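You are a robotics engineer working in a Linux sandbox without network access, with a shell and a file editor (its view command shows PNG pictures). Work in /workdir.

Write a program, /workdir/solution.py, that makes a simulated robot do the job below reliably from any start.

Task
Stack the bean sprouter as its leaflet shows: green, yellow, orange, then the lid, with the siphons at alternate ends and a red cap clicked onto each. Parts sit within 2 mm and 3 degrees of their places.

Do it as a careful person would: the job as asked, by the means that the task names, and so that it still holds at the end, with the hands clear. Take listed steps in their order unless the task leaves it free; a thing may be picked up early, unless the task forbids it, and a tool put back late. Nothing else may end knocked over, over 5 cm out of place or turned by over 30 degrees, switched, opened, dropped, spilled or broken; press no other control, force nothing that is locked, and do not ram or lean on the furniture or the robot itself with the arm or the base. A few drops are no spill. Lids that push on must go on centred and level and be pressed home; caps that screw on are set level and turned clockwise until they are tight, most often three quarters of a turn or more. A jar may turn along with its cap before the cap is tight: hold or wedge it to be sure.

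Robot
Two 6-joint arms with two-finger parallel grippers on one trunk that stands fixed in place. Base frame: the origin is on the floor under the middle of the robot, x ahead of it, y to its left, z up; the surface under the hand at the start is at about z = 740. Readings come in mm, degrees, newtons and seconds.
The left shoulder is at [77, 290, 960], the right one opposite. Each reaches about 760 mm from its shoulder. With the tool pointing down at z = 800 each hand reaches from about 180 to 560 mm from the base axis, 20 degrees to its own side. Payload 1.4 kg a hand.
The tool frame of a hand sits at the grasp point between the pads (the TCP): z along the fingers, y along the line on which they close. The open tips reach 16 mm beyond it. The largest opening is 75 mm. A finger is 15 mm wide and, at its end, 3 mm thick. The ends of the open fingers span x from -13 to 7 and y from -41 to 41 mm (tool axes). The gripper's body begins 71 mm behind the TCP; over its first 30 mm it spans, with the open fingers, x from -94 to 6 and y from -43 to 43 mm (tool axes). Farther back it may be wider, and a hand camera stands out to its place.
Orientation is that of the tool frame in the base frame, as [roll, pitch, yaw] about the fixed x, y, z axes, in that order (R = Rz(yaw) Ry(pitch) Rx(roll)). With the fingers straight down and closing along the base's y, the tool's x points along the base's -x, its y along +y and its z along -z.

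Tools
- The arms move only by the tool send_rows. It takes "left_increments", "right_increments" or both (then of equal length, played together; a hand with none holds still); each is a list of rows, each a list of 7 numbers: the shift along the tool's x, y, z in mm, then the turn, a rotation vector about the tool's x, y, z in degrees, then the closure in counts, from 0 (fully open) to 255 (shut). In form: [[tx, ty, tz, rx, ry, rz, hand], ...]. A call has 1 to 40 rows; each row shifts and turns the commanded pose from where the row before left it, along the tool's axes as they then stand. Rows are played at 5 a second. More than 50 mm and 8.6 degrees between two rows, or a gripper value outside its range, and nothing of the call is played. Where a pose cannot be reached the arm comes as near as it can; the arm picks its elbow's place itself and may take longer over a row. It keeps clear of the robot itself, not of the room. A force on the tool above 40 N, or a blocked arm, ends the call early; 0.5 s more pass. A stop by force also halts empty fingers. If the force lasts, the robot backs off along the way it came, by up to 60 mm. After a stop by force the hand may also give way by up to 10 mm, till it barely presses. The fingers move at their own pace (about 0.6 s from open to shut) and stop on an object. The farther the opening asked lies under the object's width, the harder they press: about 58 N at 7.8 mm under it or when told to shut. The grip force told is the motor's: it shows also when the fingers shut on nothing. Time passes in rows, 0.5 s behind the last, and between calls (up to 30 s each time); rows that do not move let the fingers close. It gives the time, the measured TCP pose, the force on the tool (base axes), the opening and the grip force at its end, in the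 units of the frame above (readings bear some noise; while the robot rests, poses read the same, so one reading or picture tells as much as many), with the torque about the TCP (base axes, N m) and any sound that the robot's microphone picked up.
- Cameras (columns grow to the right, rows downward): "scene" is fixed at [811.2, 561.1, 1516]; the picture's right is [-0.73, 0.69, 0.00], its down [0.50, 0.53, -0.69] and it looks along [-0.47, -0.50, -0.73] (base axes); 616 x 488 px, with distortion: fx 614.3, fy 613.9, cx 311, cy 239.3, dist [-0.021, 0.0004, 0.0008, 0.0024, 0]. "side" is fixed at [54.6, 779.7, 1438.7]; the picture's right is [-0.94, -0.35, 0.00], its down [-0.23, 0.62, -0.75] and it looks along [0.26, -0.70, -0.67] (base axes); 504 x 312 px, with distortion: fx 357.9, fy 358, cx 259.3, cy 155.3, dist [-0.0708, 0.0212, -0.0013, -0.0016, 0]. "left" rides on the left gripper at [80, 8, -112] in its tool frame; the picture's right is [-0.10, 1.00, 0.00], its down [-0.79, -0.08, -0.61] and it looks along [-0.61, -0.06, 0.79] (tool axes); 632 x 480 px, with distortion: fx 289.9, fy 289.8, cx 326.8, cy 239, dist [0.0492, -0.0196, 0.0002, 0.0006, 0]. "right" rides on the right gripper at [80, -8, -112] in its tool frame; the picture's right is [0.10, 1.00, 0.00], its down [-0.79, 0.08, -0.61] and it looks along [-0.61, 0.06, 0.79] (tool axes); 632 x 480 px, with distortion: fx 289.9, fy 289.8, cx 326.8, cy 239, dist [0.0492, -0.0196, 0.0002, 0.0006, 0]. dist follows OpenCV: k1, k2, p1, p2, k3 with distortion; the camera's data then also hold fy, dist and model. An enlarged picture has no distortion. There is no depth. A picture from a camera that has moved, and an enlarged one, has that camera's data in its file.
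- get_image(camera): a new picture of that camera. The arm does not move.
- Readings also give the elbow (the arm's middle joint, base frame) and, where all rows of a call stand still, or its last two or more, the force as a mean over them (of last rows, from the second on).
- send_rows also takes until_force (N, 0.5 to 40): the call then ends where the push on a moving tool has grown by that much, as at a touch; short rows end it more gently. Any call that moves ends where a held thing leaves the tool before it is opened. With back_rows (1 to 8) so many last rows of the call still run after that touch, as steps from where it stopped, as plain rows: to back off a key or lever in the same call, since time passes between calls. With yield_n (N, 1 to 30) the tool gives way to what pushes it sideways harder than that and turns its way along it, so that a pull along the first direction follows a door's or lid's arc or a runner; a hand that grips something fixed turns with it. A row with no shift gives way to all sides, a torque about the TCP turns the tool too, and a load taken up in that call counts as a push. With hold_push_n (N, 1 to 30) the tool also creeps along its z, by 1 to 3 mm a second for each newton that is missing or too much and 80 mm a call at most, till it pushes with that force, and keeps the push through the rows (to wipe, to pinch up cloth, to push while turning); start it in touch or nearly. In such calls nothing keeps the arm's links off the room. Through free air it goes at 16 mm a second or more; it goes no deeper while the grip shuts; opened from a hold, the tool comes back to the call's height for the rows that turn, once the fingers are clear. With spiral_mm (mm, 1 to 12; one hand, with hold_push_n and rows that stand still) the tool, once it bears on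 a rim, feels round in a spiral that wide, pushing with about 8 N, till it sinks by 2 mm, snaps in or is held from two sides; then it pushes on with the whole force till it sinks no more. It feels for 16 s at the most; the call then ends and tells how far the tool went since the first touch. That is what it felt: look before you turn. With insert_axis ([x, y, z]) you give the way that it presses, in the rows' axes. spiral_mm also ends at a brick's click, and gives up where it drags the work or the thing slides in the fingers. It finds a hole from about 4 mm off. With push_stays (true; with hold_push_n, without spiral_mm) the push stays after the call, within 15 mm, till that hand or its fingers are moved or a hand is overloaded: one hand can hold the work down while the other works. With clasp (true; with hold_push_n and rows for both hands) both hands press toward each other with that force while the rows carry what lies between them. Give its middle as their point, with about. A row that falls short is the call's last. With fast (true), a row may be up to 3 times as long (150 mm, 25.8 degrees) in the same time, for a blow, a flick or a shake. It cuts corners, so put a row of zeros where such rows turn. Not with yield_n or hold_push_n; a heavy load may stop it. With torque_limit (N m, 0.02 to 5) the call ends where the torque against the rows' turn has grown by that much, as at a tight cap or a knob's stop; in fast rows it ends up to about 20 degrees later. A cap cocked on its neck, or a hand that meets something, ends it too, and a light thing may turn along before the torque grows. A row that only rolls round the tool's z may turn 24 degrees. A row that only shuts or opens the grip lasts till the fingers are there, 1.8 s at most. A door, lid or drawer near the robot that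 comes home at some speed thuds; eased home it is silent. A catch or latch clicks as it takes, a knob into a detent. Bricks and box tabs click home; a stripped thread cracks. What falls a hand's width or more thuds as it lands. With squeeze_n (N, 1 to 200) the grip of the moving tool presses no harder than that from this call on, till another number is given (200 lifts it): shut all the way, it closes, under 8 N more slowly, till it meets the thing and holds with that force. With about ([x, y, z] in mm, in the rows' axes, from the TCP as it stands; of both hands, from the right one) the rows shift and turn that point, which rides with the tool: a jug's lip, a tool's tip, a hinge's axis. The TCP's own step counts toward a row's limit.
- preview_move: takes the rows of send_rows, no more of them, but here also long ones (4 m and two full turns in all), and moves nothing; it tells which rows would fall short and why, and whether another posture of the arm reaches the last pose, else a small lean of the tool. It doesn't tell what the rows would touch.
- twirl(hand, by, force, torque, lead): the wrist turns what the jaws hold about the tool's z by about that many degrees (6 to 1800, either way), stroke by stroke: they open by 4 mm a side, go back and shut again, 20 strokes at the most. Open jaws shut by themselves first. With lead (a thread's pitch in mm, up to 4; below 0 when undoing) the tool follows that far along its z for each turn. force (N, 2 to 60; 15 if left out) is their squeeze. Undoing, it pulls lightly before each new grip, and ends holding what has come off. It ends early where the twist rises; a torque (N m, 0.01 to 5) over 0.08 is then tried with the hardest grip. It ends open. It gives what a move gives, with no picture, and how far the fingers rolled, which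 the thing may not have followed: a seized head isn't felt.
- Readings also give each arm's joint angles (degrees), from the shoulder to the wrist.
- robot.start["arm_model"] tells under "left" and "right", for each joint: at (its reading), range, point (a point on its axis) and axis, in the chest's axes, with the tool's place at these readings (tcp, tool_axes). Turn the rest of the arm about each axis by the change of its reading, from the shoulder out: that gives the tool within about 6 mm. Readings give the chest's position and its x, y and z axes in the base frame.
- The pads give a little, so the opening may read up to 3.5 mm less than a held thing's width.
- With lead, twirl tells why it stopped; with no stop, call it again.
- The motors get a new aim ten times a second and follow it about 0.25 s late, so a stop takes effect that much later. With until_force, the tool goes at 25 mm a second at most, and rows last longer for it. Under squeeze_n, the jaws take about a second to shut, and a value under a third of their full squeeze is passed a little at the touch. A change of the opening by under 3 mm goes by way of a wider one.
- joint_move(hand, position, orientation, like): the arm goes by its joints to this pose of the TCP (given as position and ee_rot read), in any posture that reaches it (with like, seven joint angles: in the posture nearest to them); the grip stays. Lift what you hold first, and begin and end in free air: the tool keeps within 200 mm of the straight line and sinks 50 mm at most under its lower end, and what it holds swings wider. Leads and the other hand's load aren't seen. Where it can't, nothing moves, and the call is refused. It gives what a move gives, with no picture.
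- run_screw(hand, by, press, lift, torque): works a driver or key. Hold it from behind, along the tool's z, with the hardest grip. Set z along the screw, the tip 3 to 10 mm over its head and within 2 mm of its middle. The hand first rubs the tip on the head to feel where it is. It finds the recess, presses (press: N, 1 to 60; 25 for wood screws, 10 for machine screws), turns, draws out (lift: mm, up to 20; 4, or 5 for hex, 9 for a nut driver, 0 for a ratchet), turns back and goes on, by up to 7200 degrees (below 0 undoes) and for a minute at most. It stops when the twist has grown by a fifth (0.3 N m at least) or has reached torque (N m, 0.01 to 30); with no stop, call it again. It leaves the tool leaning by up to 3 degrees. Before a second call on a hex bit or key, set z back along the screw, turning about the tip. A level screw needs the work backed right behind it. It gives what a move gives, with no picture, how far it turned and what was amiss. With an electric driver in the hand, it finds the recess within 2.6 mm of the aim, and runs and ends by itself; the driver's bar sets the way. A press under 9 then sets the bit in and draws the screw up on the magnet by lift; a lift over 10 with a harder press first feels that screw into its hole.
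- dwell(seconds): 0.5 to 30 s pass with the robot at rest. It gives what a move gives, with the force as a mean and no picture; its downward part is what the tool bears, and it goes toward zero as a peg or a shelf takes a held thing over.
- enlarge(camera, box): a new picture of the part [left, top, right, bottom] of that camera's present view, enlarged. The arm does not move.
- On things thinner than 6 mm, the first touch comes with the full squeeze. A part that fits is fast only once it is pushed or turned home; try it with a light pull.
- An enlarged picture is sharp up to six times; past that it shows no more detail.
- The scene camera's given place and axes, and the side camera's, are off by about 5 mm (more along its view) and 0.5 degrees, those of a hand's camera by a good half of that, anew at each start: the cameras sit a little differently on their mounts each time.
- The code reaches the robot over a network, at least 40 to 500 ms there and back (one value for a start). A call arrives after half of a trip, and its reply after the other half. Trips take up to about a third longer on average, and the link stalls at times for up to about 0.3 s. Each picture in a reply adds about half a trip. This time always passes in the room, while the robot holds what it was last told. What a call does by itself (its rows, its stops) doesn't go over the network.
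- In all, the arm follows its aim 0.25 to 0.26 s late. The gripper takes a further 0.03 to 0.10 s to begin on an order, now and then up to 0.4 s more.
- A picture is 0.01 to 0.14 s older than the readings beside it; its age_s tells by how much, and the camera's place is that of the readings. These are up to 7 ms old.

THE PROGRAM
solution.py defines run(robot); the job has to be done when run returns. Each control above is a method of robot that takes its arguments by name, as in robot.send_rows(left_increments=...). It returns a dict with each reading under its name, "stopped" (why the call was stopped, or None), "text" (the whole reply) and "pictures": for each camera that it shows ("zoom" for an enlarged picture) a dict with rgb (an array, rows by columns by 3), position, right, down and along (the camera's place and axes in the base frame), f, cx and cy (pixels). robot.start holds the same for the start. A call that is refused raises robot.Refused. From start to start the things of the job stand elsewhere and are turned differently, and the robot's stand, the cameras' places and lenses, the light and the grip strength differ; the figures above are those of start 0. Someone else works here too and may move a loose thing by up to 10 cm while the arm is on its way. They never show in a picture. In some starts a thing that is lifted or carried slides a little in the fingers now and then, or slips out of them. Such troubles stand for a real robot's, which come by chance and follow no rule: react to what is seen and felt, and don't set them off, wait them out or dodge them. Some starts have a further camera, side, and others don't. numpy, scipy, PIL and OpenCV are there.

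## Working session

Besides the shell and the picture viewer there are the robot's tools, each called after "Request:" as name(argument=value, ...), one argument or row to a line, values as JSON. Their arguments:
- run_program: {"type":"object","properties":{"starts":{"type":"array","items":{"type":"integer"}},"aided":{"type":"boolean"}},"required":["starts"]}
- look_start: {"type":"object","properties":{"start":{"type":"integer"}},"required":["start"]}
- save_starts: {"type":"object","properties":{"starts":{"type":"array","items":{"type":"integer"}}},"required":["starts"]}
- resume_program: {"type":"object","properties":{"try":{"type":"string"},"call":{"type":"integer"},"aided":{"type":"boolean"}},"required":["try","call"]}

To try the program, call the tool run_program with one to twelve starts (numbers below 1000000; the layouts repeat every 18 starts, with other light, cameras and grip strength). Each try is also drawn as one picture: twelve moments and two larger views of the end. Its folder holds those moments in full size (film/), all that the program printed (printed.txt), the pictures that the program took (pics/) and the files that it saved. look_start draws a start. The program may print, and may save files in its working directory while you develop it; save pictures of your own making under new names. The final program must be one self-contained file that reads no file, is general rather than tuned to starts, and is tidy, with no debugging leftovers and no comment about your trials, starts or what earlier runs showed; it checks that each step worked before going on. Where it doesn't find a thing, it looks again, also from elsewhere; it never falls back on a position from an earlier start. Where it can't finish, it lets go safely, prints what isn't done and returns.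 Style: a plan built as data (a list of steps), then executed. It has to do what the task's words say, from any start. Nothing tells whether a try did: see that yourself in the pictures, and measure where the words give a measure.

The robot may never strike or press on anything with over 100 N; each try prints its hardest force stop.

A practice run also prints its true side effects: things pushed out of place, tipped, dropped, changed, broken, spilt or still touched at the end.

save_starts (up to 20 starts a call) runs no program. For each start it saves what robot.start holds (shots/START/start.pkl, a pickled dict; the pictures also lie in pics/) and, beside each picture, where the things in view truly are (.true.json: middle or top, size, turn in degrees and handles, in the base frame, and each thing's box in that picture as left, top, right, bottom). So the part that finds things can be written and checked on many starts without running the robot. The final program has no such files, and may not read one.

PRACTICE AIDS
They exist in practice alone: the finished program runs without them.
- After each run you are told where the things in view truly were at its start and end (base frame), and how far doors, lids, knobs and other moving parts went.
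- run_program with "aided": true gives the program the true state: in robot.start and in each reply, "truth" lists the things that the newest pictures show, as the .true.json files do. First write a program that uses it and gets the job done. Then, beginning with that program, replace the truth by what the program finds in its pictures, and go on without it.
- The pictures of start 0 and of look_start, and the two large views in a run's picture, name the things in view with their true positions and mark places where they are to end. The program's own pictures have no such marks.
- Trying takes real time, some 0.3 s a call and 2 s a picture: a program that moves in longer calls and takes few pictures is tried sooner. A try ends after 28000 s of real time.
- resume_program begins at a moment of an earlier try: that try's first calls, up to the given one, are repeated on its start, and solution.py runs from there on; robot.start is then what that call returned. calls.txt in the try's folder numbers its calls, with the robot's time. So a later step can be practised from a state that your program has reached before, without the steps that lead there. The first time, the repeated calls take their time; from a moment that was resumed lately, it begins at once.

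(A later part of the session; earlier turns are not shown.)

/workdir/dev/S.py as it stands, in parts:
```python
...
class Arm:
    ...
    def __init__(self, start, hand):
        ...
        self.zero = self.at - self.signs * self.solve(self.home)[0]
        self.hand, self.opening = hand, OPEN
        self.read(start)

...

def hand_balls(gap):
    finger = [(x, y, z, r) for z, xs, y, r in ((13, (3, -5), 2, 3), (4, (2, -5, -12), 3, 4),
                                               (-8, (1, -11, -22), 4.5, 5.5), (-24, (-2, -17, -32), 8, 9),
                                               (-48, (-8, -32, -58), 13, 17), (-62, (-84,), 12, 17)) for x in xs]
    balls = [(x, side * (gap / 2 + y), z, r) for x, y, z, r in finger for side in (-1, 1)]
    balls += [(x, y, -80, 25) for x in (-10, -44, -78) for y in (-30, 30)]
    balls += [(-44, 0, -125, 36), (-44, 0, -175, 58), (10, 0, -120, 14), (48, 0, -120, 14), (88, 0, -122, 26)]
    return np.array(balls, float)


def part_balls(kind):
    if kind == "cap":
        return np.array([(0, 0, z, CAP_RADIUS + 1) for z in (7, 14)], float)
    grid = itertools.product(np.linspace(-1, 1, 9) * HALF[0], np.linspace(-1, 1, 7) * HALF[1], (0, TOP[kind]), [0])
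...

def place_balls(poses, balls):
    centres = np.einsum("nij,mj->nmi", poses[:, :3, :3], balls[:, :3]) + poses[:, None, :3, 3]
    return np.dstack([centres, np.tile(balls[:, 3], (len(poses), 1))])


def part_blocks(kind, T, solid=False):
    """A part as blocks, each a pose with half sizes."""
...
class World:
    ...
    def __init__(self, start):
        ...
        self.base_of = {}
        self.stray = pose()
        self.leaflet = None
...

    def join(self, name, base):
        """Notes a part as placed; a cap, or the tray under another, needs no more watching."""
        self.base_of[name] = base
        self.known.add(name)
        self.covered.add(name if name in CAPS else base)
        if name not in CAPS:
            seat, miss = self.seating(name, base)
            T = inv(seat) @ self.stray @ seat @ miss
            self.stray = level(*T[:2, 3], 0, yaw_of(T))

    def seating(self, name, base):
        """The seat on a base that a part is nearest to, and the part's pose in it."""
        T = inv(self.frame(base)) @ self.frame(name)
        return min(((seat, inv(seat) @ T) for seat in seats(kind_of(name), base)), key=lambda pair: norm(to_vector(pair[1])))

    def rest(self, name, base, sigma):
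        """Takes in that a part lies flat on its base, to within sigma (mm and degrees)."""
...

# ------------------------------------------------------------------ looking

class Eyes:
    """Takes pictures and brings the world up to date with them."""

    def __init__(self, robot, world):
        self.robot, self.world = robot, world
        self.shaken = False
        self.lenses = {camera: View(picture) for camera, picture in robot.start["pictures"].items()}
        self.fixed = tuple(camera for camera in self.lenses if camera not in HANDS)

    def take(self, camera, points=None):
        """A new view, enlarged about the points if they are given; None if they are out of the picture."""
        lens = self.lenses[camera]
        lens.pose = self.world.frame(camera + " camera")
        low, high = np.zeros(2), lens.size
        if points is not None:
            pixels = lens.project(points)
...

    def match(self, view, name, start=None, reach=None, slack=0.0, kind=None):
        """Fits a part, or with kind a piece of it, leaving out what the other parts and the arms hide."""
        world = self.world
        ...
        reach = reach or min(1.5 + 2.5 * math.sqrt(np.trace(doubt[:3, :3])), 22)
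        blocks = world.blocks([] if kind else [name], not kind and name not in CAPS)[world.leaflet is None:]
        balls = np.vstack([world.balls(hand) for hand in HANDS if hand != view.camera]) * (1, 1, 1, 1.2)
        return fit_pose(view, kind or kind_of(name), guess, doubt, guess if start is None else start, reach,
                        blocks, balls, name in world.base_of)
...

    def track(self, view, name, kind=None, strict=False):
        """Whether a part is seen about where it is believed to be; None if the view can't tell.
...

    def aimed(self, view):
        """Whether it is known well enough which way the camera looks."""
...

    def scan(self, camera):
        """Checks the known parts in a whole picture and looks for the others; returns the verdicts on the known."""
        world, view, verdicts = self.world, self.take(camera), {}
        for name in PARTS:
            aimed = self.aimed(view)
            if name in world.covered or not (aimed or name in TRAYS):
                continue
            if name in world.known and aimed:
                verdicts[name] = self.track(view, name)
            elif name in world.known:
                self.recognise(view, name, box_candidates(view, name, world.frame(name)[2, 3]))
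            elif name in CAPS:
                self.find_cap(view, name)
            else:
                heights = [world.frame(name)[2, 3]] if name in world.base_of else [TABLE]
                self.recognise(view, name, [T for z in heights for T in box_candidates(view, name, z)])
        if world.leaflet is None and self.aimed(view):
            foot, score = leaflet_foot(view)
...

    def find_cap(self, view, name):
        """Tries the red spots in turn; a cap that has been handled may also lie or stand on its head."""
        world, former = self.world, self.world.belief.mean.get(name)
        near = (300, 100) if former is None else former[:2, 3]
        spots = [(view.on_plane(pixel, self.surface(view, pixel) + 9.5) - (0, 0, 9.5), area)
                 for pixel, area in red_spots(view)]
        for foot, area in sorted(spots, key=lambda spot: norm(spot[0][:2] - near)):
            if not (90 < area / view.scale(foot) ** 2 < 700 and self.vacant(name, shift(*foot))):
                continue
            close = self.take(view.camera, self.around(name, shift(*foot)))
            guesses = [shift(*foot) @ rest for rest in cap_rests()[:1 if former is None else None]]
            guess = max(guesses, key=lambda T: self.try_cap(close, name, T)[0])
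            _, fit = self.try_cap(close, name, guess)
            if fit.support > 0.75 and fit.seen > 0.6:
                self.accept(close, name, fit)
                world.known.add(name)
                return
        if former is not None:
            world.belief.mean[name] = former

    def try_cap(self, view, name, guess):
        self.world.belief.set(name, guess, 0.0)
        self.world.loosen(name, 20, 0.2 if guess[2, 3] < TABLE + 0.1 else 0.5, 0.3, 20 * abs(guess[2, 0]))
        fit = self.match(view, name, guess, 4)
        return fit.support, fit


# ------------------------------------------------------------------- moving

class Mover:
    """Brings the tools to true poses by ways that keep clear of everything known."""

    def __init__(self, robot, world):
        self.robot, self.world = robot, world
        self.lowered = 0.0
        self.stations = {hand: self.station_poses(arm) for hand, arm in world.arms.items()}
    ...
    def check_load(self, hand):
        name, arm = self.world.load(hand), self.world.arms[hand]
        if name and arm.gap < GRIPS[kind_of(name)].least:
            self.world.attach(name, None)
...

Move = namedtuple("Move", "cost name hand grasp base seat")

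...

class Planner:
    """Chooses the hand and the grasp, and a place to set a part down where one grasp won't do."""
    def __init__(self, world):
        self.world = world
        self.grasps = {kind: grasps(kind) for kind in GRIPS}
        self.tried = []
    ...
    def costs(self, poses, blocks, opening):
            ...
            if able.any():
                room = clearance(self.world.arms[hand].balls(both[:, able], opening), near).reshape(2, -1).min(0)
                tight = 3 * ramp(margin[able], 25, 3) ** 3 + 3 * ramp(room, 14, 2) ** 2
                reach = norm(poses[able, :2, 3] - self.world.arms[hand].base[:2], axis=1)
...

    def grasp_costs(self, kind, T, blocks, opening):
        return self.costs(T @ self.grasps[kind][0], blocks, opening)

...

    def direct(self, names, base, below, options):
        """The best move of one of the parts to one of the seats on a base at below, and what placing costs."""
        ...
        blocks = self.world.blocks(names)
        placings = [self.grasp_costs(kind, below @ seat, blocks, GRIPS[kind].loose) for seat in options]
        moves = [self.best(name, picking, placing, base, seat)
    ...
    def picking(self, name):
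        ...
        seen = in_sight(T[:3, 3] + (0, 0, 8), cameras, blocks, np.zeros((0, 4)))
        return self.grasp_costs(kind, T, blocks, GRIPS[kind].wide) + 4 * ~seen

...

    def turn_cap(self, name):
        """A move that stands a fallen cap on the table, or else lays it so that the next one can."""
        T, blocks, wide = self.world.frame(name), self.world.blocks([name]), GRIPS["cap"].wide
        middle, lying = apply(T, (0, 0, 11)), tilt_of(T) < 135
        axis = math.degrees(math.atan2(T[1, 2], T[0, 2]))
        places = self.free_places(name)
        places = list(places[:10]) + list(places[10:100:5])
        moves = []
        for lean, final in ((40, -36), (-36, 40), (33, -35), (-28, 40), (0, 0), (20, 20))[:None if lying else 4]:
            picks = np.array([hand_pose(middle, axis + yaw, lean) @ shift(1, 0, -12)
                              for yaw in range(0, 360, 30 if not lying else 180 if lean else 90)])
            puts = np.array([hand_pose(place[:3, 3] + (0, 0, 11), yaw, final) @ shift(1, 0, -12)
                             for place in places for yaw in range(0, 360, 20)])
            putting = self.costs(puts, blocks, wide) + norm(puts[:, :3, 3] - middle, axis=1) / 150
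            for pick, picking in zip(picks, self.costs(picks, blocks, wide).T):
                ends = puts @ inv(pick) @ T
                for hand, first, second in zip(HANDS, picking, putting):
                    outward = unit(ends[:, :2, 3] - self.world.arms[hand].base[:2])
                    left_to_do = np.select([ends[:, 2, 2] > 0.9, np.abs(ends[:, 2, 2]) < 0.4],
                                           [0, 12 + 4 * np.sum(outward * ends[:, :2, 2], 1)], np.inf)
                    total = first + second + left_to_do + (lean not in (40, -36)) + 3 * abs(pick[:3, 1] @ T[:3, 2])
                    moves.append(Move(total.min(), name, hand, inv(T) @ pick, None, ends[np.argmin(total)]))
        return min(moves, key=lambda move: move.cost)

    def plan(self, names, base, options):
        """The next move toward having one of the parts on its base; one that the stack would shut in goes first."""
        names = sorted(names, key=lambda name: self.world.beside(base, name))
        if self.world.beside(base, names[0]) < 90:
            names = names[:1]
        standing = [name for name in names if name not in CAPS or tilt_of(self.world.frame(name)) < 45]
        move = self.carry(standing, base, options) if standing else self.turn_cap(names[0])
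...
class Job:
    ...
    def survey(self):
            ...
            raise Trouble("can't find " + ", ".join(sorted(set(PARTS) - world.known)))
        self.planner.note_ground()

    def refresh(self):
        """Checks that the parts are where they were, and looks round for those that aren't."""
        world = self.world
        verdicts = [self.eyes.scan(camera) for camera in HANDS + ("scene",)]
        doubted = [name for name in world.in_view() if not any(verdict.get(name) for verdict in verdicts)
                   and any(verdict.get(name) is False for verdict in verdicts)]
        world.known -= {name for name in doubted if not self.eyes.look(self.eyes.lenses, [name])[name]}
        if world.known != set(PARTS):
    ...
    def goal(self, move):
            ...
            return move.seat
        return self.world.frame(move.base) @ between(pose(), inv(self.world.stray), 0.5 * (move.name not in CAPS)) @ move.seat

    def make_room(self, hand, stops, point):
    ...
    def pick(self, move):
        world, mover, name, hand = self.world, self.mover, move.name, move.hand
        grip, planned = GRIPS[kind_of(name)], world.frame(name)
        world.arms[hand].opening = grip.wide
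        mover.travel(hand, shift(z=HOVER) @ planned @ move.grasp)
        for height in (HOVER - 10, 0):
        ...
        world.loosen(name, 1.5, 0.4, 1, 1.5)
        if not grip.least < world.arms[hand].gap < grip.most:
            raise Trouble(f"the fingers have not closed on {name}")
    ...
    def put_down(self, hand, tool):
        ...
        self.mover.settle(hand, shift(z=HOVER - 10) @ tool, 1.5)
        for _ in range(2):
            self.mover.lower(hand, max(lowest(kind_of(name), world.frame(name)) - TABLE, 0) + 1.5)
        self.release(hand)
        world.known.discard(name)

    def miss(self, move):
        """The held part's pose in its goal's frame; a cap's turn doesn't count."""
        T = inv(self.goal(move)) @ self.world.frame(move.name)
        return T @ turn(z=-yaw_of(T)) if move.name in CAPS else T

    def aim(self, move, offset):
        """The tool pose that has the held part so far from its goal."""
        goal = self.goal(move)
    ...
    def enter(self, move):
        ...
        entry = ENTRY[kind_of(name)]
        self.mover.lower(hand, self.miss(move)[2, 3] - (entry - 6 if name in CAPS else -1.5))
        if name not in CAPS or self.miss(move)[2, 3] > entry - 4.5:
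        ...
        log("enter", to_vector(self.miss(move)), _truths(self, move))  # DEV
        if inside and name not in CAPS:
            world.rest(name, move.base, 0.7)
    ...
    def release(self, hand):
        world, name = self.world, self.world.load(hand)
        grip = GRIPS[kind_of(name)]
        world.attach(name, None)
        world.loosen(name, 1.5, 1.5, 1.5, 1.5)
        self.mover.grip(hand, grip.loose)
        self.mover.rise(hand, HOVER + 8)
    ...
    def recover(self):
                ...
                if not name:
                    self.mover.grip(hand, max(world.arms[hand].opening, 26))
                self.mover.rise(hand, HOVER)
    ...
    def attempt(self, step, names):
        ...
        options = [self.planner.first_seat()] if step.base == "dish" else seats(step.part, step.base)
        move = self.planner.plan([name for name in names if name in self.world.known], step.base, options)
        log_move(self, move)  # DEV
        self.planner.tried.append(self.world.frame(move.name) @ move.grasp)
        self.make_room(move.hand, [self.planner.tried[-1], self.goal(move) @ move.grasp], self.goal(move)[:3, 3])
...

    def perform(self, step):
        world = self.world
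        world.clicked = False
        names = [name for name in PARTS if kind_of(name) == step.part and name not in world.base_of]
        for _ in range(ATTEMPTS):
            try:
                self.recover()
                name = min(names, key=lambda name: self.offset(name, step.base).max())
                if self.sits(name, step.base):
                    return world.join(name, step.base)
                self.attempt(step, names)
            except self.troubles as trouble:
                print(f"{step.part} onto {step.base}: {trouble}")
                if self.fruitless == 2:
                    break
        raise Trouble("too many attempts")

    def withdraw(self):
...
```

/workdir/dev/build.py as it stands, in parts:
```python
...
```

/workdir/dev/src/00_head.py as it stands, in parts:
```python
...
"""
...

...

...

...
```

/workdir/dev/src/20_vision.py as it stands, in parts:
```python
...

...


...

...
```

```bash
cd /workdir/dev; python3 - <<'EOF'
from ed import *
sub("import itertools\n","import copy\nimport itertools\n")
sub("""# ------------------------------------------------------------------ looking

""","""# ------------------------------------------------------------------ looking

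Sight = namedtuple("Sight", "view name piece", defaults=[None])


def verdict(fit):
    \"\"\"Whether a fit shows the part about where it is believed to be; None if too little is in view.\"\"\"
    if fit.seen > 0.14 and fit.support > 0.6 and fit.surprise < 5:
        return True
    return False if fit.seen > 0.5 else None


def agreement(fits):
    return sum((fit.support - 0.02 * min(fit.surprise, 10)) * min(fit.seen, 0.5) for fit in fits)


""")
sub("        self.shaken = False\n        self.lenses","        self.surveyed = False\n        self.lenses")
sub("""slack=0.0, kind=None):
        \"\"\"Fits a part, or with kind a piece of it,""","""slack=0.0, piece=None):
        \"\"\"Fits a part, or a piece of it,""")
sub("world.blocks([] if kind else [name], not kind and name not in CAPS)","world.blocks([] if piece else [name], not piece and name not in CAPS)")
sub("return fit_pose(view, kind or kind_of(name), guess","return fit_pose(view, piece or kind_of(name), guess")
span("    def track(self, view","    def aimed(","""    def review(self, sights):
        \"\"\"Fits each sight in turn and takes in the good fits.\"\"\"
        fits = []
        for view, name, piece in sights:
            fits.append(self.match(view, name, piece=piece))
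            if verdict(fits[-1]):
                self.accept(view, name, fits[-1])
        return fits

    def explain(self, view, name, fit):
        \"\"\"Tries whether a fit is poor because an arm has given way or the part has shifted; if so, takes that in.\"\"\"
        world, chosen = self.world, {}
        function, names = world.relation(view.camera + " camera", name)
        arms = {source: spread(0.4, 0.3, 0.4, 1, 1, 0.7) for source in names if source.endswith("offsets")}
        shifted = {name: world.slack(name, *((3, 3, 5, 5) if name in world.parent else (7, 0.3, 0.3, 5)))}
        if fit.seen < 0.2 or (arms and name in CAPS and name in world.parent):
            return False
        for slack in [arms] * bool(arms) + [{**arms, **shifted}]:
            if fit.support < 0.85 or fit.surprise > 4:
                freer = self.match(view, name, slack=world.belief.effect(function, slack))
                if verdict(freer) and freer.seen > 0.3 and freer.support > max((fit.support + 0.1) * (fit.surprise < 4), 0.68):
                    fit, chosen = freer, slack
        for source, covariance in chosen.items():
            world.belief.loosen(source, covariance)
            log("    loosened", source, view.camera, name)  # DEV
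        if chosen:
            self.accept(view, name, fit)
        return bool(chosen)

    def track(self, sights):
        \"\"\"For each part sighted: whether some view shows it where it is believed to be, or None if none can tell.\"\"\"
        world = self.world
        sights = [sight for sight in sights
                  if sight.view and (sight.name not in CAPS or sight.view.scale(world.frame(sight.name)[:3, 3]) > 1)]
        fits = self.review(sights)
        for i, (view, name, piece) in enumerate(sights):
            before = copy.deepcopy(world.belief)
            if not piece and self.explain(view, name, fits[i]):
                second = self.review(sights)
                log("    loosened vote", round(agreement(second) - agreement(fits), 2))  # DEV
                if agreement(second) > agreement(fits):
                    fits = second
                else:
                    world.belief = before
        verdicts = [(sight.piece or sight.name, verdict(fit)) for sight, fit in zip(sights, fits)]
        return {name: next((seen for seen in (True, False) if (name, seen) in verdicts), None) for name in PARTS}

    def look(self, cameras, names):
        \"\"\"Tracks parts in enlarged pictures.\"\"\"
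        caps, boxes = [name for name in names if name in CAPS], [name for name in names if name not in CAPS]
        sights = []
        for camera in cameras:
            if boxes:
                view = self.take(camera, np.vstack([self.around(name) for name in boxes]))
                sights += [Sight(view, name) for name in boxes]
            for cap in caps:
                view = self.take(camera, np.vstack([self.around(cap), self.around(cap) - (0, 0, 12)]))
                sights += [Sight(view, cap)] + [Sight(view, name, "siphon") for name in boxes if cap in self.world.parent]
        return self.track(sights)

""")
span("    def scan(self, camera):","        if world.leaflet is None and self.aimed(view)","""    def scan(self, camera):
        \"\"\"Tracks the known parts in a whole picture and looks for the others; returns the verdicts on the known.\"\"\"
        world, view = self.world, self.take(camera)
        for name in set(world.in_view()) & set(TRAYS):
            if not self.aimed(view):
                self.recognise(view, name, box_candidates(view, name, world.frame(name)[2, 3]))
        verdicts = self.track([Sight(view, name) for name in world.in_view() if self.aimed(view)])
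        for name in PARTS:
            view.pose = world.frame(camera + " camera")
            if name in world.known or not (name in TRAYS or self.aimed(view)):
                continue
            if name in CAPS:
                self.find_cap(view, name)
            else:
                height = world.frame(name)[2, 3] if name in world.base_of else TABLE
                self.recognise(view, name, box_candidates(view, name, height))
""")
sub("for name in set(world.in_view()) & set(TRAYS):\n            if not self.aimed(view):","for name in world.in_view():\n            if name in TRAYS and not self.aimed(view):")
sub("""        verdicts = [self.eyes.scan(camera) for camera in HANDS + ("scene",)]
        doubted = [name for name in world.in_view() if not any(verdict.get(name) for verdict in verdicts)
                   and any(verdict.get(name) is False for verdict in verdicts)]
""","""        scans = [self.eyes.scan(camera) for camera in HANDS + ("scene",)]
        doubted = [name for name in world.in_view() if {scan[name] for scan in scans} - {None} == {False}]
""")
# widths per grasp
span("# Finger gaps: on the way in","class Trouble","\n")
sub("OPEN = 75.0\n","OPEN = 75.0\nWIDE = 22.0\nLOOSE = 12.0\n")
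sub("        self.hand, self.opening = hand, OPEN\n","        self.hand, self.opening, self.width = hand, OPEN, 0.0\n")
sub("arm.gap < GRIPS[kind_of(name)].least","arm.gap < 0.4 * arm.width")
span("def hand_balls(gap):","def part_balls","""def hand_balls(gap):
    \"\"\"Balls that cover the hand, for one gap of the fingers or for each of many.\"\"\"
    finger = [(x, y, z, r) for z, xs, y, r in ((13, (3, -5), 2, 3), (4, (2, -5, -12), 3, 4),
                                               (-8, (1, -11, -22), 4.5, 5.5), (-24, (-2, -17, -32), 8, 9),
                                               (-48, (-8, -32, -58), 13, 17), (-62, (-84,), 12, 17)) for x in xs]
    body = [(x, y, -80, 25) for x in (-10, -44, -78) for y in (-30, 30)]
    body += [(-44, 0, -125, 36), (-44, 0, -175, 58), (10, 0, -120, 14), (48, 0, -120, 14), (88, 0, -122, 26)]
    balls = np.vstack([finger, np.multiply(finger, (1, -1, 1, 1)), body])
    opening = np.outer(np.repeat((0.5, -0.5, 0), (len(finger), len(finger), len(body))), (0, 1, 0, 0))
    return balls + np.multiply.outer(gap, opening)


""")
span("def place_balls(poses, balls):","def part_blocks","""def place_balls(poses, balls):
    centres = balls[..., :3] @ poses[:, :3, :3].transpose(0, 2, 1) + poses[:, None, :3, 3]
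    return np.dstack([centres, np.broadcast_to(balls[..., 3], centres.shape[:2])])


""")
span("Move = namedtuple(","class Planner","""Grasps = namedtuple("Grasps", "poses widths dislikes")
Move = namedtuple("Move", "cost name hand grasp width base seat")


def grasps(kind):
    \"\"\"Tool poses in a part's frame, the part's width between the fingers, and how much each is disliked.\"\"\"
    if kind == "cap":
        holds = [((0, 0, 15), yaw, 2 * CAP_RADIUS, 0.0) for yaw in range(0, 360, 15)]
    elif kind == "lid":
        holds = [((0, 0, 24), way + 90 * ends, 2 * HANDLE[1 - ends], ends) for way in (0, 180) for ends in (0, 1)]
    else:
        x, y = HALF - WALL / 2
        holds = [hold for side, way, offset in itertools.product((-1, 1), (0, 180), (0, -22, 22))
                 for hold in (((offset, side * y, 29), way, WALL, abs(offset) / 25),
                              ((side * x, offset, 29), way + 90, WALL, 0.5 + 0.1 * side + abs(offset) / 25))]
    options = [(hand_pose(point, yaw, lean) @ shift(1.5, 0, -8), width, dislike + (lean / 22) ** 2)
               for point, yaw, width, dislike in holds for lean in range(-30, 41, 10)]
    return Grasps(*map(np.array, zip(*options)))


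""")
sub("{kind: grasps(kind) for kind in GRIPS}","{step.part: grasps(step.part) for step in PLAN}")
sub("""                room = clearance(self.world.arms[hand].balls(both[:, able], opening), near).reshape(2, -1).min(0)
""","""                gaps = np.broadcast_to(opening, able.shape)[able]
                room = np.minimum(*(clearance(self.world.arms[hand].balls(T[able], gaps), near) for T in both))
""")
span("    def grasp_costs(self","    def direct(","""    def grasp_costs(self, kind, T, blocks, spare):
        return self.costs(T @ self.grasps[kind].poses, blocks, self.grasps[kind].widths + spare)

    def best(self, name, picking, placing, base, seat):
        poses, widths, dislikes = self.grasps[kind_of(name)]
        total = picking + placing + dislikes
        hand, grasp = np.unravel_index(np.argmin(total), total.shape)
        return Move(total[hand, grasp], name, HANDS[hand], poses[grasp], widths[grasp], base, seat)

""")
sub("GRIPS[kind].loose","LOOSE"); sub("GRIPS[kind].wide","WIDE",2); sub("self.grasps[kind][0]","self.grasps[kind].poses")
sub('GRIPS["cap"].wide',"2 * CAP_RADIUS + WIDE")
sub("inv(T) @ pick, None, ends","inv(T) @ pick, 2 * CAP_RADIUS, None, ends")
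sub("""        grip, planned = GRIPS[kind_of(name)], world.frame(name)
        world.arms[hand].opening = grip.wide
""","""        arm, planned = world.arms[hand], world.frame(name)
        arm.opening, arm.width = move.width + WIDE, move.width
""")
sub("if not grip.least < world.arms[hand].gap < grip.most:","if not 0.4 < arm.gap / arm.width < 1.6:")
sub("        grip = GRIPS[kind_of(name)]\n","")
sub("self.mover.grip(hand, grip.loose)","self.mover.grip(hand, world.arms[hand].width + LOOSE)")
sub("self.mover.grip(hand, max(world.arms[hand].opening, 26))","self.mover.grip(hand, max(world.arms[hand].opening, world.arms[hand].width + LOOSE))")
# enter
span("        self.mover.lower(hand, self.miss(move)[2, 3] - (entry - 6","        if inside and name not in CAPS:","""        for _ in range(2):
            self.mover.lower(hand, self.miss(move)[2, 3] - (entry - 6 if name in CAPS else -1.5))
            if name not in CAPS or self.miss(move)[2, 3] > entry - 4.5:
                world.loosen(name, 0.5, 0.7, 1, 0.5)
                world.loosen(move.base, 0.4, 0, 0, 0.3)
                self.eyes.look(self.eyes.all_cameras(hand), [move.base, name])
            log("enter", to_vector(self.miss(move)), _truths(self, move))  # DEV
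            sunk = entry - self.miss(move)[2, 3]
            inside = sunk > (3 if name in CAPS else 5)
            if inside or name not in CAPS or sunk < 1:
                break
""")
sub("        self.planner.note_ground()\n","        self.planner.note_ground()\n        self.eyes.surveyed = True\n")
EOF
cd ..; python3 dev/build.py; export OMP_NUM_THREADS=1 OPENBLAS_NUM_THREADS=1; python3 dev/pl.py 2; dev/lg 22_10 | grep -E "PRINT|MOVE" | cut -c1-80 | head -12
```

```text
0/2: gL0.7 cL1.6 yR1.1 cL1.5 oL2.1 cR2.4 lL2.1 2s
1/2: gL1.4 cR2.9 yR1.1 cR2.0 oL2.2 cR3.1 lR1.6 1s
2/2: gL1.7 cL2.6 yR4.8 cL4.3 oL3.4 cL2.8 lL4.4 1s
3/2: gL0.6 cL1.7 yR1.6 cL1.5 oL2.3 cL2.4 lL2.1 1s
4/2: gL0.7 cL1.9 yR2.6 cL2.2 oL1.8 cL2.9 lL2.8 1s
5/2: gL1.0 cL2.9 yL1.7 cL1.4 oL1.5 cL2.6 lL1.7 1s
6/2: gL1.2 cL2.2 yR3.8 cL4.3 oL5.1> oL1.6 cL3.0 lL4.8 5s
7/2: gL2.2 cR1.6 yR1.4 cR3.0 oL4.0 cR2.6 lR2.7 1s
8/2: gL0.9 cL1.4 yL1.8 cL1.5 oL0.9 cL1.9 lL3.5 1s
9/2: gL0.6 cL1.3 yL1.0 cL1.7 oL1.6 cL3.4 lL1.2 1s
10/2: gL0.8 cL2.1 yR1.3 cL3.1 oL1.6 cL2.0 lL1.8 2s
11/2: gL1.0 cL2.6 yL5.2 cL2.7 oL6.6> oL1.6 cL3.2 lL3.2 5s
12/2: gL0.7 cL6.4 yL1.8 cL4.4 oL4.0 cL2.5 lL4.2 1s
13/2: gL0.6 cL1.5 yL5.8 cL1.7 oL4.3 cL1.7 lL1.7 1s
14/2: gL0.7 cL1.5 yR2.0 cL1.8 oL1.9 cL2.0 lL2.2 1s
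15/2: gL0.9 cL2.3 yR1.8 cL1.9 oL1.6 cL2.8 lR2.7 1s
16/2: gL0.6 cL5.0 yL1.1 cL2.0 oL0.9 cL4.3 lL1.0 2s
17/2: gL1.0 cR1.6 yR2.0 cR2.7 oL1.3 cL5.8> cR2.0 lR2.0 4s
24 MOVE green left cost 0.7 base dish grasp [1.5 -53.5 37] lean 0 q [15 28 119 3
82 MOVE cap 1 left cost 1.5 base green grasp [-0.8 1.3 23] lean 0 q [58 42 99 39
139 MOVE yellow right cost 1.3 base green grasp [-2.9 -53.5 36.6] lean 10 q [13 
177 MOVE cap 2 left cost 1.8 base yellow grasp [-0.4 -1.4 23] lean 0 q [13 44 95
195 PRINT cap onto yellow: cap 2 not seen where expected
201 MOVE cap 3 left cost 2.4 base yellow grasp [1.3 0.8 23] lean 0 q [53 35 113 
230 PRINT cap onto yellow: cap 3 has left the fingers
235 MOVE cap 3 left cost 1.7 base yellow grasp [0.4 1.4 23] lean 0 q [53 35 112 
```

```bash
cd /workdir/dev; python3 - <<'EOF'
from ed import *
sub("def leaflet_foot(view):","""def hole_contrast(view, T):
    \"\"\"How much darker the picture is where the cap at T has its hole than all round it.\"\"\"
    red = np.log(view.rgb[..., 0] + 10)
    inner, outer = (view.sample(red, view.project(apply(T, r * RING))) for r in (2.3, 6.1))
    return float(np.percentile(outer, 30) - inner.mean())


def leaflet_foot(view):""")
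sub("""    angles = np.radians(np.arange(0, 360, 30))
    ring = np.stack([np.cos(angles), np.sin(angles), 0 * angles], 1)
    middles = SIPHON + np.vstack([[0, 0, 0], 1.5 * ring])[:, None]""","""    middles = SIPHON + np.vstack([[0, 0, 0], 1.5 * RING])[:, None]""")
sub("middles + r * ring","middles + r * RING")
sub("""Fit = namedtuple("Fit", "pose information support seen surprise")
""","""Fit = namedtuple("Fit", "pose information support seen surprise")
RING = np.array([turn(z=angle)[:3, 0] for angle in range(0, 360, 30)])
""")
EOF
python3 build.py; python3 - <<'EOF'
from util import *
res={}; ims=[]
for r in ('22_10','23_8','23_6','23_12','22_3','22_7','22_9','20_1','20_4'):
    d=rundir(r); last=None
    for f in sorted(glob.glob(d+'/fits/*.pkl'),key=lambda f:int(f.split('/')[-1][:-4])):
        meta,hid,args,fit,tr=pickle.load(open(f,'rb'))
        if args[0]!='cap' or fit[2]<.7 or fit[3]<.8 or fit[0][2,3]>745: continue
        ts=[t for t in tr if t['name']=='siphon cap' and norm(t['centre']-fit[0][:3,3])<25]
        if not ts: continue
        n=int(f.split('/')[-1][:-4]); v,*_=loadfit(r,n); T=fit[0]@shift(z=18.5)@turn(y=180); sc=v.scale(T[:3,3])
        if sc<2: continue
        h=hole_contrast(v,T); res.setdefault((ts[0].get('tilt'),v.camera in HANDS),[]).append(h)
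        if h>.1 or ts[0].get('tilt'):
            print(r,n,v.camera,round(sc,1),round(h,2),ts[0].get('tilt'))
for k,a in res.items(): print(k,len(a),np.percentile(a,[0,5,50,95,100]))
EOF
```

```text
22_10 563 left 8.2 0.7 180
22_10 564 left 8.2 0.56 180
22_10 565 left 8.3 0.4 180
23_6 182 left 7.9 0.13 0
22_3 464 left 8.5 0.21 0
(0, False) 60 [-0.46 -0.37 -0.09 -0.03 -0.02]
(0, True) 86 [-0.45 -0.42 -0.14  0.05  0.21]
(180, True) 3 [0.4  0.42 0.56 0.69 0.7 ]
```

```bash
cd /workdir/dev; python3 - <<'EOF'
from ed import *
span("    def find_cap(self, view, name):",None,"""    def find_cap(self, view, name):
        \"\"\"Tries the red spots in turn; once the work has begun, a cap may also lie or stand on its head.\"\"\"
        world, former = self.world, self.world.belief.mean.get(name)
        near = (300, 100) if former is None else former[:2, 3]
        spots = [(view.on_plane(pixel, self.surface(view, pixel) + 9.5) - (0, 0, 9.5), area)
                 for pixel, area in red_spots(view)]
        for foot, area in sorted(spots, key=lambda spot: norm(spot[0][:2] - near)):
            if not (90 < area / view.scale(foot) ** 2 < 700 and self.vacant(name, shift(*foot))):
                continue
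            box = self.around(name, shift(*foot))
            close = self.take(view.camera, box)
            fits = [self.try_cap(close, name, shift(*foot) @ rest) for rest in cap_rests()[:None if self.surveyed else 1]]
            poses = [fit.pose for fit in fits if fit.support > 0.75 and fit.seen > 0.6]
            if len(poses) > 1:
                views = [close] + [self.take(camera, box) for camera in self.lenses if camera != view.camera]
                poses.sort(key=lambda T: -sum(self.cap_likeness(each, name, T) for each in views if each))
                log("cap rests", [(round(tilt_of(T)), round(math.degrees(math.atan2(T[1, 2], T[0, 2]))), [round(float(self.cap_likeness(each, name, T)), 2) for each in views if each]) for T in poses], _truth("cap", poses[0]))  # DEV
            if poses:
                self.accept(close, name, self.try_cap(close, name, poses[0]))
                world.known.add(name)
                return
        if former is not None:
            world.belief.mean[name] = former

    def try_cap(self, view, name, guess):
        self.world.belief.set(name, guess, 0.0)
        self.world.loosen(name, 20, 0.2 if guess[2, 3] < TABLE + 0.1 else 0.5, 0.3, 20 * norm(guess[2, :2]))
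        return self.match(view, name, guess, 5)

    def cap_likeness(self, view, name, guess):
        \"\"\"How well a view bears out a cap's pose: by its outline and, where that faces the camera, its hole.\"\"\"
        fit = self.try_cap(view, name, guess)
        facing = ramp(-unit(apply(inv(fit.pose), view.pose[:3, 3]))[2], 0.25, 0.5)
        return fit.seen * fit.support * (1 + facing * np.clip(2 * (hole_contrast(view, fit.pose) - 0.25), -0.4, 0.4))
""")
sub("""        log_move(self, move)  # DEV
        self.planner.tried""","""        self.execute(move)

    def execute(self, move):
        log_move(self, move)  # DEV
        self.planner.tried""")
sub("""        move = self.planner.plan([name for name in names if name in self.world.known], step.base, options)
        self.execute(move)
""","""        self.execute(self.planner.plan([name for name in names if name in self.world.known], step.base, options))
""")
# re-check of the tray after its cap
span("    def join(self, name, base):","    def seating(","""    def join(self, name, base):
        \"\"\"Notes a part as placed, and how far the stack has strayed; what is covered needs no more watching.\"\"\"
        self.base_of[name] = base
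        self.known.add(name)
        self.covered.add(name if name in CAPS else base)
        seat, miss = self.seating(name, base)
        T = inv(seat) @ self.stray[base] @ seat @ miss
        self.stray[name] = level(*T[:2, 3], 0, yaw_of(T))

    def reopen(self, tray):
        \"\"\"Takes back that a tray is placed, as it may have been pushed; returns its base.\"\"\"
        self.covered.remove(self.base_of[tray])
        self.loosen(tray, 1, 0.5, 0.5, 0.5)
        return self.base_of.pop(tray)

""")
sub("self.stray = pose()",'self.stray = {"dish": pose()}')
sub("""        return self.world.frame(move.base) @ between(pose(), inv(self.world.stray), 0.5 * (move.name not in CAPS)) @ move.seat
""","""        back = between(pose(), inv(self.world.stray[move.base]), 0.5 * (move.name not in CAPS))
        return self.world.frame(move.base) @ back @ move.seat
""")
span("    def perform(self, step):","    def withdraw(","""    def perform(self, step):
        \"\"\"Does a step; after a cap, its tray is checked once more.\"\"\"
        self.assemble(step)
        if step.part == "cap":
            self.assemble(Step(step.base, self.world.reopen(step.base)))

    def assemble(self, step):
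        world = self.world
        world.clicked = False
        names = [name for name in PARTS if kind_of(name) == step.part and name not in world.base_of]
        for _ in range(ATTEMPTS):
            try:
                self.recover()
                name = min(names, key=lambda name: self.offset(name, step.base).max())
                if self.sits(name, step.base):
                    return world.join(name, step.base)
                self.attempt(step, names)
            except self.troubles as trouble:
                print(f"{step.part} onto {step.base}: {trouble}")
                if self.fruitless == 2:
                    break
        raise Trouble("too many attempts")

""")
EOF
cat > x_topple.py <<'EOF'
_run = run
def run(robot):
    survey = Job.survey
    def s2(job):
        survey(job)
        w = job.world; F = shift(z=21) @ turn(y=180)
        for name in ("cap 1", "cap 2", "cap 2", "cap 3"):
            try:
                job.recover(); job.refresh(); job.require([name])
                T = w.belief.mean[name]; w.belief.mean[name] = T @ F
                m = job.planner.turn_cap(name); w.belief.mean[name] = T
                print("topple", name, round(tilt_of(T)), round(m.cost, 1))
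                job.execute(m._replace(grasp=F @ m.grasp, seat=m.seat @ inv(F)))
            except job.troubles as e:
                print("topple", e)
        job.recover(); DEVS["last"] = DEVS["n"]
    Job.survey = s2
    _run(robot)
EOF
python3 build.py; python3 exp.py < x_topple.py; python3 - <<'EOF'
from pl import *
for s in (0,13,14,17):
    st,w,p=setup(s)
    for n in CAPS:
        w.belief.mean[n]=w.belief.mean[n]@shift(z=21)@turn(y=180); o=[]
        for k in range(3):
            t=time.time(); m=p.turn_cap(n); o.append((round(float(m.cost),1),round(tilt_of(m.seat)),round(time.time()-t)))
            if tilt_of(m.seat)<40: break
            ax=m.seat[:3,2]; w.belief.mean[n]=level(*apply(m.seat,(0,0,10))[:2],748,math.degrees(math.atan2(ax[1],ax[0])))@turn(y=90)@shift(z=-10)
        print(s,n,o)
EOF
```

```text
0 cap 1 [(10.2, 104, 0), (10.0, 90, 1), (10.0, 90, 1)]
0 cap 2 [(12.8, 112, 0), (2.2, 14, 1)]
0 cap 3 [(12.4, 104, 0), (3.4, 22, 1)]
13 cap 1 [(11.9, 104, 0), (10.1, 90, 0), (1.8, 14, 1)]
13 cap 2 [(14.8, 104, 0), (10.5, 90, 0), (4.2, 22, 0)]
13 cap 3 [(14.0, 104, 0), (3.7, 22, 0)]
14 cap 1 [(13.3, 104, 0), (10.4, 90, 0), (3.8, 22, 0)]
14 cap 2 [(11.1, 104, 0), (3.4, 22, 0)]
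14 cap 3 [(15.0, 104, 0), (4.3, 22, 0)]
17 cap 1 [(17.0, 112, 0), (14.2, 90, 1), (11.2, 90, 1)]
17 cap 2 [(inf, 104, 0), (13.5, 90, 0), (13.3, 90, 1)]
17 cap 3 [(14.3, 104, 0), (14.3, 90, 0), (11.4, 90, 0)]
```

```bash
cd /workdir/dev; python3 - <<'EOF'
from ed import *
span("    def turn_cap(self, name):","    def plan(","""    def turn_cap(self, name):
        \"\"\"A move that stands a fallen cap on the table, or else lays it so that the next one can.\"\"\"
        T, blocks, width = self.world.frame(name), self.world.blocks([name]), 2 * CAP_RADIUS
        middle, lying = apply(T, (0, 0, 11)), tilt_of(T) < 135
        places = self.free_places(name)[:, :3, 3] + (0, 0, 11)
        places = np.vstack([places[:10], places[10::1 + len(places) // 50]])
        yaws = np.arange(0, 360, 30)

        def holds(points, yaws, lean):
            poses = np.array([hand_pose(point, yaw, lean) @ shift(1, 0, -12) for point in points for yaw in yaws])
            return poses, self.costs(poses, blocks, width + WIDE) + norm(poses[:, :3, 3] - middle, axis=1) / 150

        turns = [(40, -36), (-36, 40), (33, -35), (-28, 40)]
        carries = [(0, 0), (20, 20), (-20, -20)] if lying else []
        puts = {lean: holds(places, yaws, lean) for lean in set(itertools.chain(*turns, *carries))}
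        raising = np.min([np.roll(puts[lean][1].min(0).reshape(len(places), -1), 6 * (lean > 0), 1) for lean, _ in turns], 0)
        moves = []
        for lean, final in turns + carries:
            picks, picking = holds([middle], math.degrees(math.atan2(T[1, 2], T[0, 2])) + yaws[::3 if lying else 1], lean)
            for pick, first in zip(picks, picking.T):
                ends = puts[final][0] @ inv(pick) @ T
                x, y, z = ends[:, :3, 2].T
                later = raising[np.arange(len(ends)) // len(yaws), np.round(np.degrees(np.arctan2(y, x)) / 30).astype(int)]
                total = first[:, None] + puts[final][1] + 3 * abs(pick[:3, 1] @ T[:3, 2])
                total += np.select([z > 0.9, np.abs(z) < 0.4], [20 * (1 - z), 12 + later], np.inf)
                hand, put = np.unravel_index(np.argmin(total), total.shape)
                moves.append(Move(total[hand, put], name, HANDS[hand], inv(T) @ pick, width, None, ends[put]))
        return min(moves, key=lambda move: move.cost)

""")
EOF
python3 build.py; python3 exp.py < x_topple.py; cat > tc.py <<'EOF'
from pl import *
for s in range(0,18,1):
    st,w,p=setup(s); O=[]
    w.belief.mean['green']=w.frame('dish')@seats('green','dish')[0]; w.join('green','dish')
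    for n in CAPS:
        T0=w.belief.mean[n]; w.belief.mean[n]=T0@shift(z=21)@turn(y=180); o=[]
        for k in range(3):
            t=time.time(); m=p.turn_cap(n); o.append(f'{m.cost:.0f}/{tilt_of(m.seat):.0f}')
            if tilt_of(m.seat)<40: break
            ax=m.seat[:3,2]; w.belief.mean[n]=level(*apply(m.seat,(0,0,10))[:2],748,math.degrees(math.atan2(ax[1],ax[0])))@turn(y=90)@shift(z=-10)
        O.append(' '.join(o)); w.belief.mean[n]=T0
    print(s,' | '.join(O),round(time.time()-t,1))
EOF
python3 tc.py
```

```text
0 14/112 3/14 | 14/112 4/14 | 14/112 3/14 0.7
1 15/112 3/14 | 15/104 3/14 | 14/112 4/22 0.8
2 15/112 3/14 | 15/112 2/14 | 15/112 3/14 0.5
3 14/112 2/14 | 14/112 3/22 | 15/112 2/14 0.8
4 15/112 5/22 | 14/112 3/14 | 14/112 3/14 0.7
5 14/112 2/14 | 14/112 8/14 | 15/112 3/14 0.6
6 14/112 3/14 | 15/112 3/22 | 16/112 3/14 0.6
7 14/112 3/14 | 14/112 3/14 | 14/112 3/14 0.6
8 14/112 4/14 | 14/112 4/22 | 14/112 4/14 0.8
9 14/112 2/14 | 14/112 2/14 | 15/112 3/14 0.7
10 16/104 2/14 | 16/112 4/14 | 16/112 4/14 0.6
11 14/112 2/14 | 15/112 3/14 | 14/112 3/14 0.5
12 14/112 2/14 | inf/104 19/90 3/14 | 14/112 3/14 0.7
13 15/112 3/14 | 15/112 3/14 | 15/104 3/14 0.7
14 14/112 5/14 | 15/112 3/14 | 16/112 5/14 0.6
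15 14/112 4/14 | 14/112 3/22 | 14/112 3/14 0.6
16 inf/104 18/90 4/14 | 16/112 2/14 | inf/104 17/90 3/14 0.7
17 14/112 5/14 | 16/112 4/14 | 15/104 4/14 0.7
```

```bash
cd /workdir/dev; python3 - <<'EOF'
from ed import *
sub("""        turns = [(40, -36), (-36, 40), (33, -35), (-28, 40)]
        carries = [(0, 0), (20, 20), (-20, -20)] if lying else []
""","""        turns, carries = [(40, -36), (-36, 40), (33, -35), (-28, 40)], [(0, 0), (20, 20), (-20, -20)]
""")
sub("[20 * (1 - z), 12 + later], np.inf)","[20 * (1 - z), 12 + later], 30 + later)")
EOF
python3 build.py; python3 exp.py < x_topple.py; python3 tc.py | sed -n '13p;17p'
```

```text
12 14/112 2/14 | 34/180 3/14 | 14/112 3/14 0.7
16 34/180 2/14 | 16/112 2/14 | 41/180 15/90 7/14 0.7
```

Request:
run_program(
  starts=[14,13],
  aided=true,
)

```text
start 14: the program crashed; ended at 796 s after 580 calls; force stops 0; side effects: sp cap0 is still touched; picture: runs/024_start14/film.png
truly, at the start (base frame, mm): sprouter drip dish middle [443.0, 119.0, 763.0], turned -87.0 degrees; green seed tray middle [304.0, 316.0, 762.0], turned -90.0 degrees; yellow seed tray middle [528.0, -79.0, 762.0], turned -116.0 degrees; orange seed tray middle [492.0, 330.0, 762.0], turned -86.0 degrees; sprouter lid middle [356.0, -91.0, 756.0], turned -85.0 degrees; siphon cap middle [311.0, 134.0, 750.0], turned -7.0 degrees; siphon cap middle [292.0, 57.0, 750.0], turned -94.0 degrees; siphon cap middle [256.0, -20.0, 750.0], turned -49.0 degrees; cone disc middle [314.0, -325.0, 771.0], turned -90.0 degrees; cone disc middle [404.0, -325.0, 771.0], turned -90.0 degrees; cone disc middle [314.0, -420.0, 771.0], turned -90.0 degrees; red sealing ring middle [504.0, -320.0, 761.0], turned -90.0 degrees;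 cone disc middle [404.0, -420.0, 771.0], turned -90.0 degrees; drying board middle [414.0, -420.0, 760.0], turned -90.0 degrees
truly, at the end (base frame, mm): sprouter drip dish middle [443.0, 119.0, 763.0], turned -87.0 degrees; green seed tray middle [444.0, 119.0, 800.0], turned 93.0 degrees; yellow seed tray middle [443.0, 119.0, 836.0], turned -87.0 degrees; orange seed tray middle [492.0, 330.0, 762.0], turned -86.0 degrees; sprouter lid middle [356.0, -91.0, 756.0], turned -85.0 degrees; siphon cap middle [468.0, -12.0, 773.0], turned 96.0 degrees; siphon cap middle [306.0, 110.0, 750.0], turned 37.0 degrees; cone disc middle [314.0, -325.0, 771.0], turned -90.0 degrees; cone disc middle [404.0, -325.0, 771.0], turned -90.0 degrees; red sealing ring middle [504.0, -320.0, 761.0], turned -90.0 degrees; cone disc middle [314.0, -420.0, 771.0], turned -90.0 degrees; cone disc middle [404.0, -420.0, 771.0], turned -90.0 degrees; drying board middle [414.0, -420.0, 760.0], turned -90.0 degrees; drum hood middle [504.0, -420.0, 777.0], turned -90.0 degrees; sprouter leaflet middle [751.0, 188.0, 873.0], turned -83.0 degrees; cone disc middle [314.0, -515.0, 771.0], turned -90.0 degrees
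topple cap 1 0 14.8
topple cap 2 0 15.3
topple cap 2 not seen where expected
topple cap 2 0 14.9
topple cap 3 0 17.6
cap onto yellow: no clear way for the left hand
cap onto yellow: no clear way for the left hand
cap onto yellow: no clear way for the left hand
cap onto yellow: no clear way for the left hand
cap onto yellow: no clear way for the left hand
cap onto yellow: no clear way for the left hand
cap onto yellow: no clear way for the left hand
cap onto yellow: no clear way for the left hand
cap onto yellow: no clear way for the left hand
Giving up: too many attempts
Traceback (most recent call last):
  File "solution.py", line 1926, in run
    _run(robot)
    ~~~~^^^^^^^
  File "solution.py", line 1822, in run
    job.withdraw()
    ~~~~~~~~~~~~^^
  File "solution.py", line 1802, in withdraw
    self.recover()
    ~~~~~~~~~~~~^^
  File "solution.py", line 1750, in recover
    self.put_down(hand, self.picked_at)
    ~~~~~~~~~~~~~^^^^^^^^^^^^^^^^^^^^^^
  File "solution.py", line 1627, in put_down
    self.mover.settle(hand, shift(z=HOVER - 10) @ tool, 1.5)
    ~~~~~~~~~~~~~~~~~^^^^^^^^^^^^^^^^^^^^^^^^^^^^^^^^^^^^^^^
  File "solution.py", line 1230, in settle
    self.line(hand, T, 8)
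    ~~~~~~~~~^^^^^^^^^^^^
  File "solution.py", line 1213, in line
    self.follow(hand, straight(self.world.frame(hand), T, step))
    ~~~~~~~~~~~^^^^^^^^^^^^^^^^^^^^^^^^^^^^^^^^^^^^^^^^^^^^^^^^^
  File "solution.py", line 1208, in follow
    stopped = self.play(hand, self.readings(hand, poses))
  File "solution.py", line 1186, in play
    reply = self.robot.send_rows(**{hand + "_increments": rows[first:first + 40]}, **options)
  File "solution.py", line 1859, in call
    raise RuntimeError("dev abort")
RuntimeError: dev abort

start 13: the program ran to its end; ended at 727 s after 785 calls; force stops 0; side effects: none; picture: runs/024_start13/film.png
truly, at the start (base frame, mm): sprouter drip dish middle [424.0, 198.0, 763.0], turned 3.0 degrees; green seed tray middle [313.0, 397.0, 762.0], turned -68.0 degrees; yellow seed tray middle [563.0, 27.0, 762.0], turned -92.0 degrees; orange seed tray middle [533.0, 368.0, 762.0], turned 11.0 degrees; sprouter lid middle [366.0, -116.0, 756.0], turned -174.0 degrees; siphon cap middle [373.0, 94.0, 750.0], turned -35.0 degrees; siphon cap middle [273.0, 196.0, 750.0], turned -123.0 degrees; siphon cap middle [430.0, 46.0, 750.0], turned 149.0 degrees; cone disc middle [314.0, -275.0, 771.0], turned -90.0 degrees; cone disc middle [404.0, -275.0, 771.0], turned -90.0 degrees; cone disc middle [314.0, -370.0, 771.0], turned -90.0 degrees; red sealing ring middle [504.0, -270.0, 761.0], turned -90.0 degrees; cone disc middle [404.0, -370.0, 771.0], turned -90.0 degrees; drying board middle [414.0, -370.0, 760.0], turned -90.0 degrees; drum hood middle [504.0, -370.0, 777.0], turned -90.0 degrees
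truly, at the end (base frame, mm): sprouter drip dish middle [424.0, 198.0, 763.0], turned 4.0 degrees; green seed tray middle [423.0, 198.0, 800.0], turned 4.0 degrees; yellow seed tray middle [424.0, 198.0, 836.0], turned -177.0 degrees; orange seed tray middle [424.0, 198.0, 872.0], turned 3.0 degrees; sprouter lid middle [424.0, 199.0, 902.0], turned -177.0 degrees; siphon cap middle [466.0, 200.0, 873.0], turned 127.0 degrees; sprouter leaflet middle [744.0, 203.0, 873.0], turned -88.0 degrees; cone disc middle [404.0, -275.0, 771.0], turned -90.0 degrees; cone disc middle [314.0, -275.0, 771.0], turned -90.0 degrees; red sealing ring middle [504.0, -270.0, 761.0], turned -90.0 degrees
topple cap 1 0 15.0
topple cap 1 has left the fingers
topple cap 2 0 15.1
topple cap 2 90 5.4
topple cap 3 0 15.2
cap onto green: cap 2 has left the fingers
cap onto yellow: cap 1 has left the fingers
The sprouter is stacked.
```

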